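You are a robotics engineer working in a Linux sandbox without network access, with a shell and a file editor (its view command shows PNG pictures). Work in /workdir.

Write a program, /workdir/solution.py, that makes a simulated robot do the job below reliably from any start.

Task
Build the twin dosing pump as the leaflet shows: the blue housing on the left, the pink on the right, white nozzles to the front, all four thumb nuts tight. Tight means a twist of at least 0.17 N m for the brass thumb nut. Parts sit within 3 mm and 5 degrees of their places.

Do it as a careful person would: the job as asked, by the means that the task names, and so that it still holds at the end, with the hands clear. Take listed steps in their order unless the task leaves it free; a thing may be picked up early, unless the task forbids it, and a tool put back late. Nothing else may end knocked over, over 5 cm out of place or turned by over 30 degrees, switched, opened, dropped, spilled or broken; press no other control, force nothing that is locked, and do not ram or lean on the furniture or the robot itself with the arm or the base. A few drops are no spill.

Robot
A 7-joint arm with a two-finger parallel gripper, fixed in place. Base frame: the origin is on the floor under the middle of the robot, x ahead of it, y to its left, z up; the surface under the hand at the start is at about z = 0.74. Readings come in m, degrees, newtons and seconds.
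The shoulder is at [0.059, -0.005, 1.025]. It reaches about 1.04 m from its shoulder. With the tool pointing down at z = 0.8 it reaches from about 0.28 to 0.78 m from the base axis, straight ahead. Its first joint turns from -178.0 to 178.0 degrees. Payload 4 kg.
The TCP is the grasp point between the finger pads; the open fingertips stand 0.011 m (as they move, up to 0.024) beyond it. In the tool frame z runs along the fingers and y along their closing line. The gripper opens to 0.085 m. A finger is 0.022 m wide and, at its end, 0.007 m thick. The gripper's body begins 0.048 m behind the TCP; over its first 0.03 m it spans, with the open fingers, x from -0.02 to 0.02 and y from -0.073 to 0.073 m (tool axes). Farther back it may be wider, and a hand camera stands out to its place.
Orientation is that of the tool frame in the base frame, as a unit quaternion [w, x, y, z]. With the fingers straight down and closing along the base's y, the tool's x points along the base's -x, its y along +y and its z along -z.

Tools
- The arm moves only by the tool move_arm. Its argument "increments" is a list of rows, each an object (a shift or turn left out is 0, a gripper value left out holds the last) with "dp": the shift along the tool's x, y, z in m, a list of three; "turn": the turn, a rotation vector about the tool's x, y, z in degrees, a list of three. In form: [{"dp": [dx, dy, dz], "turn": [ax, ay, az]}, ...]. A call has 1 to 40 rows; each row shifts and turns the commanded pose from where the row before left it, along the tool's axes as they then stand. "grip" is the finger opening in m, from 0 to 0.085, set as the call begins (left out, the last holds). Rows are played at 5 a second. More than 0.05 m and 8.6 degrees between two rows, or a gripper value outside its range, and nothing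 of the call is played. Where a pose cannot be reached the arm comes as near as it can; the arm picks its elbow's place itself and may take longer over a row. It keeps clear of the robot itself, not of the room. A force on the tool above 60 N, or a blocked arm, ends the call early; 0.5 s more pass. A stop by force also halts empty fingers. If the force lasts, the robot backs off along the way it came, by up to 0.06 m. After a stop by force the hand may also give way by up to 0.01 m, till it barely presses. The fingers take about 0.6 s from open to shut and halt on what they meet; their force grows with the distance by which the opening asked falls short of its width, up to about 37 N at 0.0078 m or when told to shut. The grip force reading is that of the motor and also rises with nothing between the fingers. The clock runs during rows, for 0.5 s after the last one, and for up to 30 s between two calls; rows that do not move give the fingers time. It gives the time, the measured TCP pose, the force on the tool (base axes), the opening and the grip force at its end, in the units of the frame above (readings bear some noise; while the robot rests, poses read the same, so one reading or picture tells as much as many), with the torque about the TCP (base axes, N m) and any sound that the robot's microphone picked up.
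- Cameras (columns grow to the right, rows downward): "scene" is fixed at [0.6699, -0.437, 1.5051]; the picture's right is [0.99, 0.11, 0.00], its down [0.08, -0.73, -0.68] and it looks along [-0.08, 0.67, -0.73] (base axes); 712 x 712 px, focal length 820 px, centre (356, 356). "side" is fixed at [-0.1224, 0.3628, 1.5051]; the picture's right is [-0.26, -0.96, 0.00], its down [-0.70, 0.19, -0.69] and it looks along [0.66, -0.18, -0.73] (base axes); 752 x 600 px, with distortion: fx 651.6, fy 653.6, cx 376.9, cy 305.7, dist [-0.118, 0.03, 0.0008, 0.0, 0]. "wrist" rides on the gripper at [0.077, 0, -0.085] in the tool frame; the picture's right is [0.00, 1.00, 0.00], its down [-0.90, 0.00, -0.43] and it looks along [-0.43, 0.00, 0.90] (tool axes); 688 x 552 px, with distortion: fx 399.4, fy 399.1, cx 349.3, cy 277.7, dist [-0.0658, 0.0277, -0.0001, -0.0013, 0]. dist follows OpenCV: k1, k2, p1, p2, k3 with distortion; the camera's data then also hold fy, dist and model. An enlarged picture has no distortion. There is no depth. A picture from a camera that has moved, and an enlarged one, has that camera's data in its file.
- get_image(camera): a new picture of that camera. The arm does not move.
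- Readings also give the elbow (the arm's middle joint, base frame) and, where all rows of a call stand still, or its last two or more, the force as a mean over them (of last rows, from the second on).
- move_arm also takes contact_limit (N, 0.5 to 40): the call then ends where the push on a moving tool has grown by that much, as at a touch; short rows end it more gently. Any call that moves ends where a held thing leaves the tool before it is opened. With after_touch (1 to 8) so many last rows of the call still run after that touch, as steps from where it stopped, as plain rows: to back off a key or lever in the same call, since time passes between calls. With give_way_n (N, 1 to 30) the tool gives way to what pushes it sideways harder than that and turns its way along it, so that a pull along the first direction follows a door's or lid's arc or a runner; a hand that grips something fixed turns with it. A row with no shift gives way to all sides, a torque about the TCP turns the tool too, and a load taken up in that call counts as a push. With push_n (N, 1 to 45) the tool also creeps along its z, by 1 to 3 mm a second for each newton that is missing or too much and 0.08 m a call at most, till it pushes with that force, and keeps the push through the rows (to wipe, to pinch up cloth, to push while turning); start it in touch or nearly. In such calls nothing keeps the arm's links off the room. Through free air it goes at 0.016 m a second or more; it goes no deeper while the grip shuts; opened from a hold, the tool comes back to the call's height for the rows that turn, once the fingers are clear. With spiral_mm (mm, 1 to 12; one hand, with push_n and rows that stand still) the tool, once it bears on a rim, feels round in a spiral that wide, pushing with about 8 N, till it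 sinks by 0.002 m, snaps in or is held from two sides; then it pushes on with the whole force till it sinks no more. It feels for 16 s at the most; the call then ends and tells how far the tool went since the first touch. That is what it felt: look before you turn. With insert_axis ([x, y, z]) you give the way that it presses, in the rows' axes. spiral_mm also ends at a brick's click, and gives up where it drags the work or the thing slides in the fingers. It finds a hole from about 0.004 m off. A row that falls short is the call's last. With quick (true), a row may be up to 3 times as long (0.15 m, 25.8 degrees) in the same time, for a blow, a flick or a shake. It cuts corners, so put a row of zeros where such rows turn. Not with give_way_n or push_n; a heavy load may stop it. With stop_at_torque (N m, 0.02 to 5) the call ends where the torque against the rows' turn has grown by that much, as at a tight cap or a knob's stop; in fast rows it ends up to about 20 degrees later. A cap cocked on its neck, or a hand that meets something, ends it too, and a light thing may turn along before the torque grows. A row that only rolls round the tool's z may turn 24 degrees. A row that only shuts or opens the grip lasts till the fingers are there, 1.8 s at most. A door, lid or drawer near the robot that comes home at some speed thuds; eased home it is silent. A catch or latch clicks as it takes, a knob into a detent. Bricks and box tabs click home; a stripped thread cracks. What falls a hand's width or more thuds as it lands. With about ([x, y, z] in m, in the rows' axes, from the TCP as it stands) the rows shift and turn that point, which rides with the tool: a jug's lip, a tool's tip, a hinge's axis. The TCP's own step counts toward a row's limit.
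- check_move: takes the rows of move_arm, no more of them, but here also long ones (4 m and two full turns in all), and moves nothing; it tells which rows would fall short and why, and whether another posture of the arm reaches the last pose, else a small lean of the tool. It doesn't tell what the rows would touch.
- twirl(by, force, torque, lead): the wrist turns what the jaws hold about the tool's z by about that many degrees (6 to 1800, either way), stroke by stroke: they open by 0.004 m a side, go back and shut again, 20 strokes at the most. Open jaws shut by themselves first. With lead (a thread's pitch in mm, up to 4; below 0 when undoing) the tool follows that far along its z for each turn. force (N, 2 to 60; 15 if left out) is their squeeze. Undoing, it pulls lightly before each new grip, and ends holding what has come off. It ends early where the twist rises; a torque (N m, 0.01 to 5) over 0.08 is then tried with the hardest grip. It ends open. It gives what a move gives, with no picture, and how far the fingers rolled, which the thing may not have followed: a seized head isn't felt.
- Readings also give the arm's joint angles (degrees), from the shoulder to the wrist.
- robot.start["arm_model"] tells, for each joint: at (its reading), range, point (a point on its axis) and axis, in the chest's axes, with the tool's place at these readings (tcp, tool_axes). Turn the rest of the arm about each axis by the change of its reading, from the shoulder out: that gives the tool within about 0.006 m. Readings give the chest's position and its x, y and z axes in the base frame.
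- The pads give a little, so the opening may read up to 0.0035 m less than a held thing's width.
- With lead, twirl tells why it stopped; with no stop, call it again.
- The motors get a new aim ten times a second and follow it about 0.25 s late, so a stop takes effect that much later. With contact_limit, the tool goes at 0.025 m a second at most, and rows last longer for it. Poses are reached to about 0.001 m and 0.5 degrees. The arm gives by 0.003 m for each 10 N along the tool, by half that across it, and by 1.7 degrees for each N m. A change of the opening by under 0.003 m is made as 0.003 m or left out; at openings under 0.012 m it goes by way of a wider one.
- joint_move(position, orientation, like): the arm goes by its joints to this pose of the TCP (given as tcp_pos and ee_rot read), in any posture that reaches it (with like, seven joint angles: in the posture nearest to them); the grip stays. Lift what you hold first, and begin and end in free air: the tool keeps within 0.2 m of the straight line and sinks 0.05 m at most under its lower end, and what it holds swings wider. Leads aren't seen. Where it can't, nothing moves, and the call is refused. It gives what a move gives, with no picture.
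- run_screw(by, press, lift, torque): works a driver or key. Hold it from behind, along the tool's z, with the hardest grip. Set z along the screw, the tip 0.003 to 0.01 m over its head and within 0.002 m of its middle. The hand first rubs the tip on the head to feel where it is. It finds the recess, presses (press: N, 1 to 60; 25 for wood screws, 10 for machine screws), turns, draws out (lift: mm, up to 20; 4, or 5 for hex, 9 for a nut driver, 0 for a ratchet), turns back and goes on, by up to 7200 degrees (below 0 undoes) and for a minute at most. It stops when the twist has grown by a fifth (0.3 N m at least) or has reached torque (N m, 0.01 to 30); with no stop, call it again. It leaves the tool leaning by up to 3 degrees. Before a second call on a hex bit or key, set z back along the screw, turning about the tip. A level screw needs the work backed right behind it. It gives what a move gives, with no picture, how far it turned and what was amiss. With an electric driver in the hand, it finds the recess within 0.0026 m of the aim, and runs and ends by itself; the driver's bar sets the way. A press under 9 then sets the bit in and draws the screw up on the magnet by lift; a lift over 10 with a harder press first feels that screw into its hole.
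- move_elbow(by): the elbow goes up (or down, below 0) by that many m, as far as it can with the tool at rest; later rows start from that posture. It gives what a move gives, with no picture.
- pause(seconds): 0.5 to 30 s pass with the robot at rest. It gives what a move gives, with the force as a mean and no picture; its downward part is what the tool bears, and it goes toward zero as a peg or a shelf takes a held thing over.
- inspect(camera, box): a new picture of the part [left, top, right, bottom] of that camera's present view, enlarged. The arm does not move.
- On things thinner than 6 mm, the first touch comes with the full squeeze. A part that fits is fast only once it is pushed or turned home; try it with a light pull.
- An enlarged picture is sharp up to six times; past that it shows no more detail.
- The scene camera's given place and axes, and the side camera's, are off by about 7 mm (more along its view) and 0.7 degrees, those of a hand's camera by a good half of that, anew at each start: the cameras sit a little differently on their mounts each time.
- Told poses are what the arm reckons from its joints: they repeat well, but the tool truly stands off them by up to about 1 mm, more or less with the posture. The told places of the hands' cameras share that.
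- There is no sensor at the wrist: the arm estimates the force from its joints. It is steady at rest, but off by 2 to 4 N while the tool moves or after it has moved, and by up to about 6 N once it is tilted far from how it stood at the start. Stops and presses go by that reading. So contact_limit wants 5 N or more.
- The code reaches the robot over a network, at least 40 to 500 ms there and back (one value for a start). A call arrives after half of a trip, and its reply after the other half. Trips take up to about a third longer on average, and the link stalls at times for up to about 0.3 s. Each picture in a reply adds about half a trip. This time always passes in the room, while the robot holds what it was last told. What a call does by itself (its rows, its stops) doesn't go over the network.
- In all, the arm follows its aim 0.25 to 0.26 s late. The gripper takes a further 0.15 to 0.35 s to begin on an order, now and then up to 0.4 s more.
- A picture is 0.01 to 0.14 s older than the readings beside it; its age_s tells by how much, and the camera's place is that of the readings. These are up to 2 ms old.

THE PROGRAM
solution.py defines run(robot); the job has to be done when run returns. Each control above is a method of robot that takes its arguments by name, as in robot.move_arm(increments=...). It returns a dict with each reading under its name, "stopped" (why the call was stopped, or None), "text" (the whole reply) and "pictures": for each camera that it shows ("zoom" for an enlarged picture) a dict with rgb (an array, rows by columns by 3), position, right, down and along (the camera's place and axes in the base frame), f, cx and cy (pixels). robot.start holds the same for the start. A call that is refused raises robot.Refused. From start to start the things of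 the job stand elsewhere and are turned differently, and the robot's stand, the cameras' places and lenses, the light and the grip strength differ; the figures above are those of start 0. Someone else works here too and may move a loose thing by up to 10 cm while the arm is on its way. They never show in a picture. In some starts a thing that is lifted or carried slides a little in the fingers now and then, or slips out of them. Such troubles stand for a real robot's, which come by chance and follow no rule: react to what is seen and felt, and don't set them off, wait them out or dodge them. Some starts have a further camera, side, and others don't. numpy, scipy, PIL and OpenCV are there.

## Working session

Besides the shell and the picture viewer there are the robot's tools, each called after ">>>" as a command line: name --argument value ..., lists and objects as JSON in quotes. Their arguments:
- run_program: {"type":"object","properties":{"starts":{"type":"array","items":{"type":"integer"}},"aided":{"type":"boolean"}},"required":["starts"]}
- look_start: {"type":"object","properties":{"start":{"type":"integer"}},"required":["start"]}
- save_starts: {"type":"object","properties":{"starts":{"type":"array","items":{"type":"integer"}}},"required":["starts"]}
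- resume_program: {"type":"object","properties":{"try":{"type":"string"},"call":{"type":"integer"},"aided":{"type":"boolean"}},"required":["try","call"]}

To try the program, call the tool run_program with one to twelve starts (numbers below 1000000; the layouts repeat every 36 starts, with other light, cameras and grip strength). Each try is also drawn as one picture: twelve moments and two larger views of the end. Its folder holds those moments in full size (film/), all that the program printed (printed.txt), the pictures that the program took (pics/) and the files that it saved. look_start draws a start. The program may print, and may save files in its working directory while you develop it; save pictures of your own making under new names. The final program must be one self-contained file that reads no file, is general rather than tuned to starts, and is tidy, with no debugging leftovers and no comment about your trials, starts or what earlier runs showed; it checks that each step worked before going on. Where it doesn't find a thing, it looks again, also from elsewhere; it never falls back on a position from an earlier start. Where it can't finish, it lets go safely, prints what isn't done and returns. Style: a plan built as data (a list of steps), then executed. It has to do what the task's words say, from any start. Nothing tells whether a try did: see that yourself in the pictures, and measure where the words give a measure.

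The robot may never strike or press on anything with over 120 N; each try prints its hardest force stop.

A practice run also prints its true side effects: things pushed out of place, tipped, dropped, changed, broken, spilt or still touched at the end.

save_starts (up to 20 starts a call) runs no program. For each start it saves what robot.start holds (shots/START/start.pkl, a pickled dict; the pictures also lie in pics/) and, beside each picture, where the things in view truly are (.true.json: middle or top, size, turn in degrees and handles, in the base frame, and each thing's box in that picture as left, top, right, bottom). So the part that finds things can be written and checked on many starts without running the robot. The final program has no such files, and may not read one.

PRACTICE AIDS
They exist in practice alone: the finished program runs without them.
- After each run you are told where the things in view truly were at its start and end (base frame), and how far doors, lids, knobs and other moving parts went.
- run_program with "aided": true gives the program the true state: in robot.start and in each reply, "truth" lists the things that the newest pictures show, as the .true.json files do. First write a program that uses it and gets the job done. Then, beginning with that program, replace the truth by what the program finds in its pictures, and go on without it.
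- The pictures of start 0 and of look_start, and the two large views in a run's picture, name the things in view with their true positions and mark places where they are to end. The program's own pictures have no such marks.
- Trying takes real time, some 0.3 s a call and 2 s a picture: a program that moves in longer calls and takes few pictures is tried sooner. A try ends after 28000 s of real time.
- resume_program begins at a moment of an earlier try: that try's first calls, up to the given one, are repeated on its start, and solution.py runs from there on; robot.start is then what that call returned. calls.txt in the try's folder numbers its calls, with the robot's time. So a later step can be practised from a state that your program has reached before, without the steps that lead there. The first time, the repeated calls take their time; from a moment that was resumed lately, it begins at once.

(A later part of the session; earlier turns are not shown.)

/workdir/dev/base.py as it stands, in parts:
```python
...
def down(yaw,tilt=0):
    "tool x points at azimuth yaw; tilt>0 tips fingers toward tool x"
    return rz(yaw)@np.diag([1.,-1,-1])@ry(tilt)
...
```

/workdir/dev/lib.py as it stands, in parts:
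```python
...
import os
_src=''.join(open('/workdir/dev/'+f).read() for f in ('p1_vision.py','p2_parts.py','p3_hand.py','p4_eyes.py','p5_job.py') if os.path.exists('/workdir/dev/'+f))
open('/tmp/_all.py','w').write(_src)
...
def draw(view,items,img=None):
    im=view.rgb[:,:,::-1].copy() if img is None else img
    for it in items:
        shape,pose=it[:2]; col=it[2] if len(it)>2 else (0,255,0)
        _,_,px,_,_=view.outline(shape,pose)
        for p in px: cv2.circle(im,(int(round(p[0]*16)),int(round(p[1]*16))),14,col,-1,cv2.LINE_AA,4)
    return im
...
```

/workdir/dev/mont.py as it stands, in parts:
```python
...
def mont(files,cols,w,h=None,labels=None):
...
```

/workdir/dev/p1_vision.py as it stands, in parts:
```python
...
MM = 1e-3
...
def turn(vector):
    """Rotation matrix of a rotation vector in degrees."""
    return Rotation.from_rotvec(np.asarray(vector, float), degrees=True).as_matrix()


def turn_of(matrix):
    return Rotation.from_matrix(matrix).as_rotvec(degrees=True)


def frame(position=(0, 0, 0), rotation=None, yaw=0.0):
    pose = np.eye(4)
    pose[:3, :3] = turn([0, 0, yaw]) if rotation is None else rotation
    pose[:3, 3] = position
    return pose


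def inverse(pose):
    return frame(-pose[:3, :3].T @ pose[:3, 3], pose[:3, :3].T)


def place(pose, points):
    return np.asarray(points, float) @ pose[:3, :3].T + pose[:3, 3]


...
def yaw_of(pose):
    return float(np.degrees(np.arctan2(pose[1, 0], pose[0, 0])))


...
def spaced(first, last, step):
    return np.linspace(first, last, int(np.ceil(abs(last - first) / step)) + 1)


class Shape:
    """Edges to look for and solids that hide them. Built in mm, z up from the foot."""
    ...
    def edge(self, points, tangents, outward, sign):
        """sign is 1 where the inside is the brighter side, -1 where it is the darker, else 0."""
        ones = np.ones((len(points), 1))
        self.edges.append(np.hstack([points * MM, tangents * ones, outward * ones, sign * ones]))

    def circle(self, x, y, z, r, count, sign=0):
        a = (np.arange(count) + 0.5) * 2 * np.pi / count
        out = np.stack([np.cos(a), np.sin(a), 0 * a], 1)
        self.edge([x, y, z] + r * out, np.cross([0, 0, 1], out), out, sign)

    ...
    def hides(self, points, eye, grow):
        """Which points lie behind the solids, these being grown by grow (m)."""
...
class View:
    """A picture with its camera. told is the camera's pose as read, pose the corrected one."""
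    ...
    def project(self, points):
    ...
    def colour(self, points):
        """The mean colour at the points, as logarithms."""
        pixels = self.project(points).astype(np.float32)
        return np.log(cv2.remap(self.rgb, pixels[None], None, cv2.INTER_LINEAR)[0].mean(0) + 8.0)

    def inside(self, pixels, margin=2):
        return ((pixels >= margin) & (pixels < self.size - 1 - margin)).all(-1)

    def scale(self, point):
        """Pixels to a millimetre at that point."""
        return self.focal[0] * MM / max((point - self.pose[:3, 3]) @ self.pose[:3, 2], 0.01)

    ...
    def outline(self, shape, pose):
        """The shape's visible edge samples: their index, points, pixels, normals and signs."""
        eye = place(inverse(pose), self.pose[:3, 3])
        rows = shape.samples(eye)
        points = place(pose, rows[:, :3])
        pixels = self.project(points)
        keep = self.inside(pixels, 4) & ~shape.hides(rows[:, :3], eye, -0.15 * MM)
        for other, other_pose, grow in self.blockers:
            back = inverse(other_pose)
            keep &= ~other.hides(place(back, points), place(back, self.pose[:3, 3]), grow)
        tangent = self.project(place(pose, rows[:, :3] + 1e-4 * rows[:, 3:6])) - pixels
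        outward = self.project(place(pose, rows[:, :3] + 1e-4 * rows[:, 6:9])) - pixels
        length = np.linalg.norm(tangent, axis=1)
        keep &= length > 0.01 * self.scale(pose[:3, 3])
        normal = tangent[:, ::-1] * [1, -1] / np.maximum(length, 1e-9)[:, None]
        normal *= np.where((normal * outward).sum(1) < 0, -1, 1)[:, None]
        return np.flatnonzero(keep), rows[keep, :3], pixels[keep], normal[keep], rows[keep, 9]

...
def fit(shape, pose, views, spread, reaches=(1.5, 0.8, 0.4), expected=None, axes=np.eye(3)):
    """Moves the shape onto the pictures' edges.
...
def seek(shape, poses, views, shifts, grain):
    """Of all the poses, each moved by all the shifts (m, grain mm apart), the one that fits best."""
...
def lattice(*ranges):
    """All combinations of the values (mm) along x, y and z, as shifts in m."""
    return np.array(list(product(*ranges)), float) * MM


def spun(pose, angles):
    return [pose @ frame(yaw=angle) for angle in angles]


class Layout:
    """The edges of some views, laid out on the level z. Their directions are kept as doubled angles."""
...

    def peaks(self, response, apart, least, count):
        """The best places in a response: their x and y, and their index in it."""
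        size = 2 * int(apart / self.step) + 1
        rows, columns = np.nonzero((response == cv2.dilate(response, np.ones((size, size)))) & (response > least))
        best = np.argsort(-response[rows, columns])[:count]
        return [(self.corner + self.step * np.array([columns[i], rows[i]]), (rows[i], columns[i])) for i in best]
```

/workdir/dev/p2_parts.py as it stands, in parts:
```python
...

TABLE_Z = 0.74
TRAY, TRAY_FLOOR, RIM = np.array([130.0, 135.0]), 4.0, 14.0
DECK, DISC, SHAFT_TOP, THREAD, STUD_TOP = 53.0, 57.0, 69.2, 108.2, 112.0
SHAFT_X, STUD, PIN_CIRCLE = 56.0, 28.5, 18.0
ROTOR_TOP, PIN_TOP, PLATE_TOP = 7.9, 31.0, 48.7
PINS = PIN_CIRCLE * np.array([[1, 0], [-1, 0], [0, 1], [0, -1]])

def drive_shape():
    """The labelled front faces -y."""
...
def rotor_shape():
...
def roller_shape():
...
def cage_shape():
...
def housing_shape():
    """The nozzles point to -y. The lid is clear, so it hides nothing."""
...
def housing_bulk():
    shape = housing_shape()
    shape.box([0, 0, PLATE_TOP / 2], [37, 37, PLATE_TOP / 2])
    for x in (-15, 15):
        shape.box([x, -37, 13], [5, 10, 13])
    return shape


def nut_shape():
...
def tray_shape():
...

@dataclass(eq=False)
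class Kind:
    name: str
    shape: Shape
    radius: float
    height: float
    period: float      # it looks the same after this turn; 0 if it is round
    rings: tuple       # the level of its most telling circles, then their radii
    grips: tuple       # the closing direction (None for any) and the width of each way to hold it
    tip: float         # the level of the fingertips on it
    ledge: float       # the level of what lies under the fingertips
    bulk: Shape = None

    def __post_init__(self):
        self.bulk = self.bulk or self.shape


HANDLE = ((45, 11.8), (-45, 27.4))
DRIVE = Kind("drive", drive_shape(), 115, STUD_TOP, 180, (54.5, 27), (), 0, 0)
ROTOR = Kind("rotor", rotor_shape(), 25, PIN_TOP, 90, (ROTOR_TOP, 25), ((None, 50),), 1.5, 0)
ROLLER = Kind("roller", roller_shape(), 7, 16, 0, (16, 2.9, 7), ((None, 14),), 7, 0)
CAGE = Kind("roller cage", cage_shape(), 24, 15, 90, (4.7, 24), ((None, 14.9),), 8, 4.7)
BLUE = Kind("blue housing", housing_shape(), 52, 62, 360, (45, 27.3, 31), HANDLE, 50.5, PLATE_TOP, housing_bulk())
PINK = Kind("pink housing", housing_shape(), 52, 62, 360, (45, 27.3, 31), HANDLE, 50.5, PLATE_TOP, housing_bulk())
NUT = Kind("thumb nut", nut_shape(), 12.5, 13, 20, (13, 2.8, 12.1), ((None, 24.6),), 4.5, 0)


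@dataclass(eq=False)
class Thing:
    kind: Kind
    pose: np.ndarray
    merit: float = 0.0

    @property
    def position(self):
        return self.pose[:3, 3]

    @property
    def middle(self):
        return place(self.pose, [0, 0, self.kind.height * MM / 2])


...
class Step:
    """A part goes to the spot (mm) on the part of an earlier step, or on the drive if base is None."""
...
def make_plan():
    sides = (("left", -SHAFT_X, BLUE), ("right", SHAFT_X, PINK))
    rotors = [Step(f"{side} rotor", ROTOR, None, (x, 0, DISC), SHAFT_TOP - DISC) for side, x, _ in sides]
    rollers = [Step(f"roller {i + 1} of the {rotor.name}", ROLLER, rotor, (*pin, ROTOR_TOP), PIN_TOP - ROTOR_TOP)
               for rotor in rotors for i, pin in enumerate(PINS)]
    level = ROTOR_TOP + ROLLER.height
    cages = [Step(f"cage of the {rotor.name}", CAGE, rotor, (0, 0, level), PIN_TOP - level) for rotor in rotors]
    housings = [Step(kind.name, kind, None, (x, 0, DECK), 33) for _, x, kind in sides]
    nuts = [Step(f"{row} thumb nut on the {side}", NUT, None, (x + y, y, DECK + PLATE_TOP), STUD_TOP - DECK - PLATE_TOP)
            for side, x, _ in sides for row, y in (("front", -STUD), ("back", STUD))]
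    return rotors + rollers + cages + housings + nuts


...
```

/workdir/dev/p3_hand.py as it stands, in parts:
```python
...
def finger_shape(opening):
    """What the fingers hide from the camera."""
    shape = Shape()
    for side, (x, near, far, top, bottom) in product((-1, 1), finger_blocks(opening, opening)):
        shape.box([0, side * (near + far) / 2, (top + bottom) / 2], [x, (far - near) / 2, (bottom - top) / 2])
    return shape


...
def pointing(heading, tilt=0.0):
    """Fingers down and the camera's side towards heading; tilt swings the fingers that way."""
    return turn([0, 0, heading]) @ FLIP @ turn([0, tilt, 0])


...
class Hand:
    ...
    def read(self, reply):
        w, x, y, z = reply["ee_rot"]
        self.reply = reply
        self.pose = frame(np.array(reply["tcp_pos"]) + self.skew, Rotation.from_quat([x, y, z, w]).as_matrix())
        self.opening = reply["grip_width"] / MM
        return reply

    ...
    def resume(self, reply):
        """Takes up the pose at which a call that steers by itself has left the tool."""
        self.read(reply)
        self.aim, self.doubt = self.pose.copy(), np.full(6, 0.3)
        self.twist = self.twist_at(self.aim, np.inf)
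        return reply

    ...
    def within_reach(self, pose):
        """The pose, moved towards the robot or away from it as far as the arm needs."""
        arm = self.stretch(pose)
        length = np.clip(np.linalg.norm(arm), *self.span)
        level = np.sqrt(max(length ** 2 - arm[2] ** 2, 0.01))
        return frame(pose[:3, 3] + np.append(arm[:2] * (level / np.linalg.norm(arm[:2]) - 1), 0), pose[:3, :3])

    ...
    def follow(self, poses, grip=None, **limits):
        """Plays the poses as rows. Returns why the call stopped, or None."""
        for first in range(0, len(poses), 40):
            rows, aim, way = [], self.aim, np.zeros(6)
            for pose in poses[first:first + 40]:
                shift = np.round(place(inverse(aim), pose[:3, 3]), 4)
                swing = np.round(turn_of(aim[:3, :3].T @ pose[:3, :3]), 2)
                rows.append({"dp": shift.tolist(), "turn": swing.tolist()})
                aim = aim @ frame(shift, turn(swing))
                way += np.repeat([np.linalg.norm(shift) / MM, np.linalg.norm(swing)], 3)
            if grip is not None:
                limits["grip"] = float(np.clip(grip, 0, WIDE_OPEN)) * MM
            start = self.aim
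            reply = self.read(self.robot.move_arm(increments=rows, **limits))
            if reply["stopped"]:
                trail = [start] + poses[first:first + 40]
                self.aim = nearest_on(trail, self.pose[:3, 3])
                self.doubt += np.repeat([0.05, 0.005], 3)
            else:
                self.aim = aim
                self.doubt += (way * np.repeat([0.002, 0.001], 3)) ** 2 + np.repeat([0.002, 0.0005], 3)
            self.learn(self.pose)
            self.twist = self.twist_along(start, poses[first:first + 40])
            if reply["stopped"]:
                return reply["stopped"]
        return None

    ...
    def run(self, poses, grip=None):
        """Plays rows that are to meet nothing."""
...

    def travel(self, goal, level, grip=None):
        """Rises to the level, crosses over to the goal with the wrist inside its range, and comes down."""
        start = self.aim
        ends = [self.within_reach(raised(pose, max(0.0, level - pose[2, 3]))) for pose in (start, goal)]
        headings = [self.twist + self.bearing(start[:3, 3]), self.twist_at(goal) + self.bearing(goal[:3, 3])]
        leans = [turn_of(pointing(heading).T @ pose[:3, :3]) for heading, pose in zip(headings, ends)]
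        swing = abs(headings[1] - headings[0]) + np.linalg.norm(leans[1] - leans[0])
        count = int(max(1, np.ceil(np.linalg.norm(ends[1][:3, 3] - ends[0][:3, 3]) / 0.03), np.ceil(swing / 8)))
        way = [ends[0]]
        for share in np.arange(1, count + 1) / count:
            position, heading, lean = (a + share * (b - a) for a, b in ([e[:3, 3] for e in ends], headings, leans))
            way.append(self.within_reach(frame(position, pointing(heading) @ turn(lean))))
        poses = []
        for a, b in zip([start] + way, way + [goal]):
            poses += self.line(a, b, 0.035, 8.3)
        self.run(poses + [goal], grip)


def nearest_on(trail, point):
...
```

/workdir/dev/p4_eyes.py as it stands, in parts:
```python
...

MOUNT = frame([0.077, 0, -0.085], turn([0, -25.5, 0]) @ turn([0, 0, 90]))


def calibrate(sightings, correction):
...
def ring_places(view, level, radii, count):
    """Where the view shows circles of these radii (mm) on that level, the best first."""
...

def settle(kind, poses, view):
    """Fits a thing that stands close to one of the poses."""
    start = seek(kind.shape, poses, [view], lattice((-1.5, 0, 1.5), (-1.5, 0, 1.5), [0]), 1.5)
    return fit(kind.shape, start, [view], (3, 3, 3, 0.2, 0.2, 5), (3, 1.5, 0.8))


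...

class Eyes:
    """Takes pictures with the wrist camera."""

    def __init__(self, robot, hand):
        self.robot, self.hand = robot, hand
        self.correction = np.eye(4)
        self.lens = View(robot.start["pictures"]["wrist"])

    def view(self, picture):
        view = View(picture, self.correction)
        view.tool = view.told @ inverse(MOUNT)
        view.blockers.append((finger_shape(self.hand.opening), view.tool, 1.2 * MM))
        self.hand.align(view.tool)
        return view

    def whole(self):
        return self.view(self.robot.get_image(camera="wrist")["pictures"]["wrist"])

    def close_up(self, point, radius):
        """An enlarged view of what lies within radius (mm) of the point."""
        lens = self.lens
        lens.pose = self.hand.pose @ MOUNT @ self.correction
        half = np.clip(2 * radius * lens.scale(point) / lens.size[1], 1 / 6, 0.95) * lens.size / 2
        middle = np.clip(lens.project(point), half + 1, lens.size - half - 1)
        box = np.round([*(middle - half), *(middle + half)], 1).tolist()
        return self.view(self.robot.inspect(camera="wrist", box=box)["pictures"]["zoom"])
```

```bash
cd /workdir/dev && python3 - <<'EOF'
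s=open('p2_parts.py').read()
old=s[s.index('@dataclass(eq=False)\nclass Kind'):s.index('@dataclass(eq=False)\nclass Thing')]
new='''@dataclass(eq=False)
class Kind:
    name: str
    shape: Shape
    radius: float
    height: float
    period: float        # it looks the same after this turn; 0 if it is round
    rings: tuple         # the level of its most telling circles, then their radii
    grips: tuple = ()    # the closing direction (None for any) and the width of each way to hold it
    tip: float = 0.0     # the level of the fingertips on it
    ledge: float = 0.0   # the level of what lies under the fingertips
    patch: tuple = None  # the radius and level of a circle that shows its colour
    tint: tuple = None   # the ranges of log(red / green) and log(green / blue) there
    bulk: Shape = None

    def __post_init__(self):
        self.bulk = self.bulk or self.shape


DRIVE = Kind("drive", drive_shape(), 115, STUD_TOP, 180, (54.5, 27))
ROTOR = Kind("rotor", rotor_shape(), 25, PIN_TOP, 90, (ROTOR_TOP, 25), ((None, 50),), 1.5,
             patch=(11, ROTOR_TOP), tint=((-0.2, 0.14), (-0.3, 0.14)))
ROLLER = Kind("roller", roller_shape(), 7, 16, 0, (16, 2.9, 7), ((None, 14),), 7,
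              patch=(5, 16), tint=((-0.15, 0.15), (-0.2, 0.25)))
CAGE = Kind("roller cage", cage_shape(), 24, 15, 90, (4.7, 24), ((None, 14.9),), 8, 4.7,
            patch=(12, 4.7), tint=((0.15, 1.2), (0.03, 1.6)))
BLUE = Kind("blue housing", housing_shape(), 52, 62, 360, (45, 27.3, 31), ((45, 11.8), (-45, 27.4)), 50.5,
            PLATE_TOP, patch=(3, 62), tint=((-1.2, -0.1), (-1.3, -0.2)), bulk=housing_bulk())
PINK = replace(BLUE, name="pink housing", tint=((0.08, 0.9), (-0.7, -0.05)))
NUT = Kind("thumb nut", nut_shape(), 12.5, 13, 20, (13, 2.8, 12.1), ((None, 24.6),), 4.5)
PARTS = (BLUE, PINK, CAGE, ROTOR, NUT, ROLLER)
TRAY_SHAPE = tray_shape()


'''
s=s.replace(old,new)
s=s.replace("    merit: float = 0.0\n","")
s=s.replace("""Step(f"{row} thumb nut on the {side}", NUT, None, (x + y, y, DECK + PLATE_TOP), STUD_TOP - DECK - PLATE_TOP)""","""Step(f"{row} thumb nut on the {side}", NUT, None, (x + y, y, NUT_SEAT), STUD_TOP - NUT_SEAT)""")
s=s.replace("PINS = PIN","NUT_SEAT = DECK + PLATE_TOP\nPINS = PIN")
open('p2_parts.py','w').write(s)

s=open('p3_hand.py').read()
s=s.replace('''            rows, aim, way = [], self.aim, np.zeros(6)
            for pose in poses[first:first + 40]:
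                shift = np.round(place(inverse(aim), pose[:3, 3]), 4)
                swing = np.round(turn_of(aim[:3, :3].T @ pose[:3, :3]), 2)
                rows.append({"dp": shift.tolist(), "turn": swing.tolist()})
                aim = aim @ frame(shift, turn(swing))
                way += np.repeat([np.linalg.norm(shift) / MM, np.linalg.norm(swing)], 3)
''','''            rows, aim = rows_through(self.aim, poses[first:first + 40])
            way = np.repeat(np.linalg.norm([[row["dp"], row["turn"]] for row in rows], axis=2).sum(0) / [MM, 1], 3)
''')
s=s.replace('''    def travel(self, goal, level, grip=None):
        """Rises to the level, crosses over to the goal with the wrist inside its range, and comes down."""
''','''    def route(self, goal, level):
        """Poses that rise to the level, cross over with the wrist inside its range, and come down to the goal."""
''')
s=s.replace('''        self.run(poses + [goal], grip)

''','''        return poses + [goal]

    def travel(self, goal, level, grip=None):
        self.run(self.route(goal, level), grip)

    def can_travel(self, goal, level):
        poses = self.route(goal, level)
        rows, _ = rows_through(self.aim, poses[::-(len(poses) // 40 + 1)][::-1])
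        return "fall short" not in self.robot.check_move(increments=rows)["text"]

    def raise_elbow(self):
        """With the elbow up, the last joint reads about the same as the twist."""
        if abs(self.reply["joint angles"][2]) > 35:
            self.resume(self.robot.move_elbow(by=0.3))


def rows_through(aim, poses):
    """The rows that lead from aim through the poses, and the aim that they end at."""
    rows = []
    for pose in poses:
        shift = np.round(place(inverse(aim), pose[:3, 3]), 4)
        swing = np.round(turn_of(aim[:3, :3].T @ pose[:3, :3]), 2)
        rows.append({"dp": shift.tolist(), "turn": swing.tolist()})
        aim = aim @ frame(shift, turn(swing))
    return rows, aim

''')
open('p3_hand.py','w').write(s)

s=open('p4_eyes.py').read()
old=s[s.index('def settle'):s.index('class Eyes')]
new='''def has_colour(kind, pose, view):
    if kind.tint is None:
        return True
    (radius, level), angles = kind.patch, np.radians(np.arange(22.5, 360, 45))
    points = np.column_stack([radius * np.cos(angles), radius * np.sin(angles), np.full(8, level)]) * MM
    ratios = -np.diff(view.colour(place(pose, points)))
    return all(low < ratio < high for ratio, (low, high) in zip(ratios, kind.tint))


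def detect(view, kind):
    """Where the view may show things of that kind standing on the table or in a tray, the likeliest first."""
    z, fits = TABLE_Z + TRAY_FLOOR * MM / 2, []
    near = lattice((-1.5, 0, 1.5), (-1.5, 0, 1.5), [0])
    for xy in ring_places(view, z + kind.rings[0] * MM, kind.rings[1:], 14 if kind.radius < 20 else 4):
        pose = frame([*xy, z])
        if has_colour(kind, pose, view):
            pose = seek(kind.shape, spun(pose, np.arange(0, min(kind.period, 180) or 1, 4)), [view], near, 1.5)
            fits.append(fit(kind.shape, pose, [view], (3, 3, 3, 0.2, 0.2, 5), (3, 1.5, 0.8)))
    least = 0.5 * sum(map(len, kind.shape.edges))
    return [found.pose for found in sorted(fits, key=lambda found: -found.share)
            if found.share > 0.35 and found.count > least]


def nozzle_evidence(view, pose):
    """Positive if white nozzles show where a housing at that pose has them, negative if they don't."""
    eye, evidence = view.pose[:3, 3], 0.0
    for x in (-15, 15):
        line = lattice([x], np.linspace(-45, -39, 5), [21])
        points = place(pose, line)
        if view.shows(points) and not BLUE.shape.hides(line, place(inverse(pose), eye), 2 * MM).any():
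            across = np.cross(pose[:3, 1], points[2] - eye)
            blue = {step: view.colour(points + step * MM * across / np.linalg.norm(across))[2]
                    for step in (-7, -5, -1.5, 0, 1.5, 5, 7)}
            flank = max(min(blue[-7], blue[-5]), min(blue[5], blue[7]))
            evidence += np.clip(max(blue[-1.5], blue[0], blue[1.5]) - flank - 0.12, -0.15, 0.3)
    return evidence


def facing(view, pose):
    """Positive if the housing faces as the pose says, negative if it faces the other way."""
    return nozzle_evidence(view, pose) - nozzle_evidence(view, pose @ frame(yaw=180))


def label_contrast(view, drive):
    """How much redder the face at -y is on its right than on its left. The front has a blue and a pink label."""
    colours = [np.median([view.colour(place(drive, lattice([side * x], [-52.5], (26, 31, 36, 41))))
                          for x in range(16, 100, 5)], 0) for side in (-1, 1)]
    return float((colours[1] - colours[0]) @ [1, 0, -1])


def detect_drive(view, shape, rings):
    """The best fit of the drive that the view offers, or None. rings are the top circles of its two sides."""
    fits = []
    for a, b in product(*(ring_places(view, TABLE_Z + ring[0] * MM, ring[1:], 6) for ring in rings)):
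        if abs(np.linalg.norm(b - a) / MM - 2 * SHAFT_X) < 8:
            pose = frame([*(a + b) / 2, TABLE_Z], yaw=np.degrees(np.arctan2(*(b - a)[::-1])))
            fits.append(fit(shape, pose, [view], (5, 5, 8, 0.5, 0.5, 3), (3, 1.5, 0.8)))
    return max((found for found in fits if found.share > 0.38), key=lambda found: found.share, default=None)


def detect_trays(views, middle):
    layout = Layout(views, middle, 0.6, TABLE_Z + RIM * MM, 2.5 * MM)
    score, yaws = layout.best_turns(np.vstack(TRAY_SHAPE.edges), np.arange(0, 180, 1.5))
    fits = [fit(TRAY_SHAPE, frame([*xy, TABLE_Z], yaw=yaws[index]), views, (4, 4, 0.5, 0.1, 0.1, 2), (4, 2, 1))
            for xy, index in layout.peaks(score, 0.12, 0.25, 5)]
    return [found.pose for found in fits if found.share > 0.33]


def detect_leaflet(views, trays, robot):
    """Points that cover the leaflet, which leans back from a straight foot behind the two trays."""
    left, right = sorted((tray[:3, 3] for tray in trays), key=lambda at: np.arctan2(*(at - robot)[1::-1]))[::-1]
    row = frame((left + right) / 2, yaw=np.degrees(np.arctan2(*(right - left)[1::-1])))
    layout = Layout(views, place(row, [0, 0.2, 0]), 0.35, TABLE_Z, 2.5 * MM)
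    foot = Shape()
    foot.edge(lattice(spaced(-190, 190, 4), [0], [0]) / MM, [1, 0, 0], [0, 1, 0], 0)
    score, yaws = layout.best_turns(foot.edges[0], yaw_of(row) + np.arange(-12, 13, 1))
    for xy, index in layout.peaks(score, 0.04, 0.4, 10):
        if place(inverse(row), [*xy, 0])[1] > (TRAY[1] + 10) * MM:
            board = frame([*xy, TABLE_Z], turn([0, 0, yaws[index]]) @ turn([LEAFLET_LEAN, 0, 0]))
            return place(board, lattice(spaced(-250, 250, 10), spaced(0, 310, 10), [10]))
    return np.zeros((0, 3))


'''
s=s.replace(old,new)
s=s.replace('''    def close_up(self''','''    def station(self, point, heading, tilt, distance):
        """A pose of the tool from which the camera sees the point, clear of the fingers, at that distance."""
        axes = pointing(heading, tilt)
        return self.hand.within_reach(frame(point - axes @ (distance * SIGHT + MOUNT[:3, 3]), axes))

    def close_up(self''')
s=s.replace('turn([0, 0, 90]))\n','turn([0, 0, 90]))\nSIGHT = np.array([-0.3, 0, 0.95])\n')
open('p4_eyes.py','w').write(s)

s=open('p1_vision.py').read()
s=s.replace('''        keep = self.inside(pixels, 4) & ~shape.hides(rows[:, :3], eye, -0.15 * MM)
        for other, other_pose, grow in self.blockers:
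            back = inverse(other_pose)
            keep &= ~other.hides(place(back, points), place(back, self.pose[:3, 3]), grow)
''','''        keep = self.inside(pixels, 4) & ~shape.hides(rows[:, :3], eye, -0.15 * MM) & ~self.blocked(points)
''')
s=s.replace('''    def scale(self, point):''','''    def blocked(self, points):
        """Which points lie behind the blockers; each is a shape, its pose, and a margin (m)."""
        hidden = np.zeros(len(points), bool)
        for shape, pose, margin in self.blockers:
            back = inverse(pose)
            hidden |= shape.hides(place(back, points), place(back, self.pose[:3, 3]), margin)
        return hidden

    def shows(self, points):
        return self.inside(self.project(points), 10).all() and not self.blocked(points).any()

    def scale(self, point):''')
s=s.replace('''    def peaks(self, response''','''    def best_turns(self, edges, yaws):
        """For each place, how well the level edges of a shape fit there at best, and at which of the yaws."""
        points, normals = edges[:, 0] + 1j * edges[:, 1], edges[:, 6] + 1j * edges[:, 7]
        best, turns = np.zeros(self.field.shape), np.zeros(self.field.shape)
        for yaw, spin in zip(yaws, np.exp(1j * np.radians(yaws))):
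            response = self.response(points * spin, normals * spin)
            turns[response > best] = yaw
            best = np.maximum(best, response)
        return best, turns

    def peaks(self, response''')
open('p1_vision.py','w').write(s)
s=open('p2_parts.py').read()
s=s.replace('TABLE_Z = 0.74\n','TABLE_Z, LEAFLET_LEAN = 0.74, 58.0\n')
open('p2_parts.py','w').write(s)
EOF
cat > t_fix2.py <<'EOF'
exec(open('/workdir/dev/lib.py').read())
ims=[]
for s in (4,31):
    corr,D=pickle.load(open(f'cal{s}.pkl','rb')); d=pickle.load(open(f'/workdir/runs/011_start{s}/log.pkl','rb'))
    V=[View(l['pic'],corr) for l in d['log'][:10]]
    for v in V: v.blockers=[(finger_shape(85),v.told@inverse(MOUNT),.0012)]
    t=time.time(); T=detect_trays(V,D[:3,3]); P=detect_leaflet(V,T,np.zeros(3)); print(len(T),len(P),time.time()-t)
    for c in ('scene','side'):
        if c not in d['start']['pictures']: continue
        v=View(d['start']['pictures'][c]); im=v.rgb[:,:,::-1].copy()
        for p in v.project(P[::3]): cv2.circle(im,tuple(np.round(p).astype(int)),1,(0,0,255),-1)
        ims.append(draw(v,[(TRAY_SHAPE,t) for t in T],im))
    for v in V:
        t=time.time(); print([len(detect(v,k)) for k in PARTS], round(time.time()-t,1),end=' ')
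    print()
cv2.imwrite('m1.png',mont(ims,2,700,640))
EOF
python3 t_fix2.py
```

```text
2 1632 2.288437604904175
[1, 0, 0, 0, 6, 5] 0.7 [1, 0, 1, 1, 10, 2] 0.6 [1, 1, 1, 2, 10, 5] 0.7 [0, 1, 1, 1, 8, 4] 0.6 [0, 0, 1, 1, 3, 4] 0.6 [0, 0, 0, 2, 0, 1] 0.6 [0, 0, 1, 1, 3, 1] 0.6 [1, 0, 1, 2, 6, 6] 0.7 [0, 0, 1, 1, 9, 5] 0.6 [1, 0, 1, 1, 6, 4] 0.7 
2 1632 2.421457052230835
[0, 0, 1, 1, 7, 5] 0.6 [0, 1, 1, 1, 9, 4] 0.8 [0, 1, 1, 0, 6, 4] 0.7 [1, 0, 2, 1, 10, 7] 0.7 [0, 0, 1, 0, 3, 1] 0.6 [0, 0, 1, 1, 7, 4] 0.7 [1, 0, 1, 2, 6, 6] 0.7 [1, 0, 2, 2, 8, 6] 0.7 [0, 0, 2, 1, 7, 4] 0.6 [0, 0, 1, 1, 3, 4] 0.6 
```

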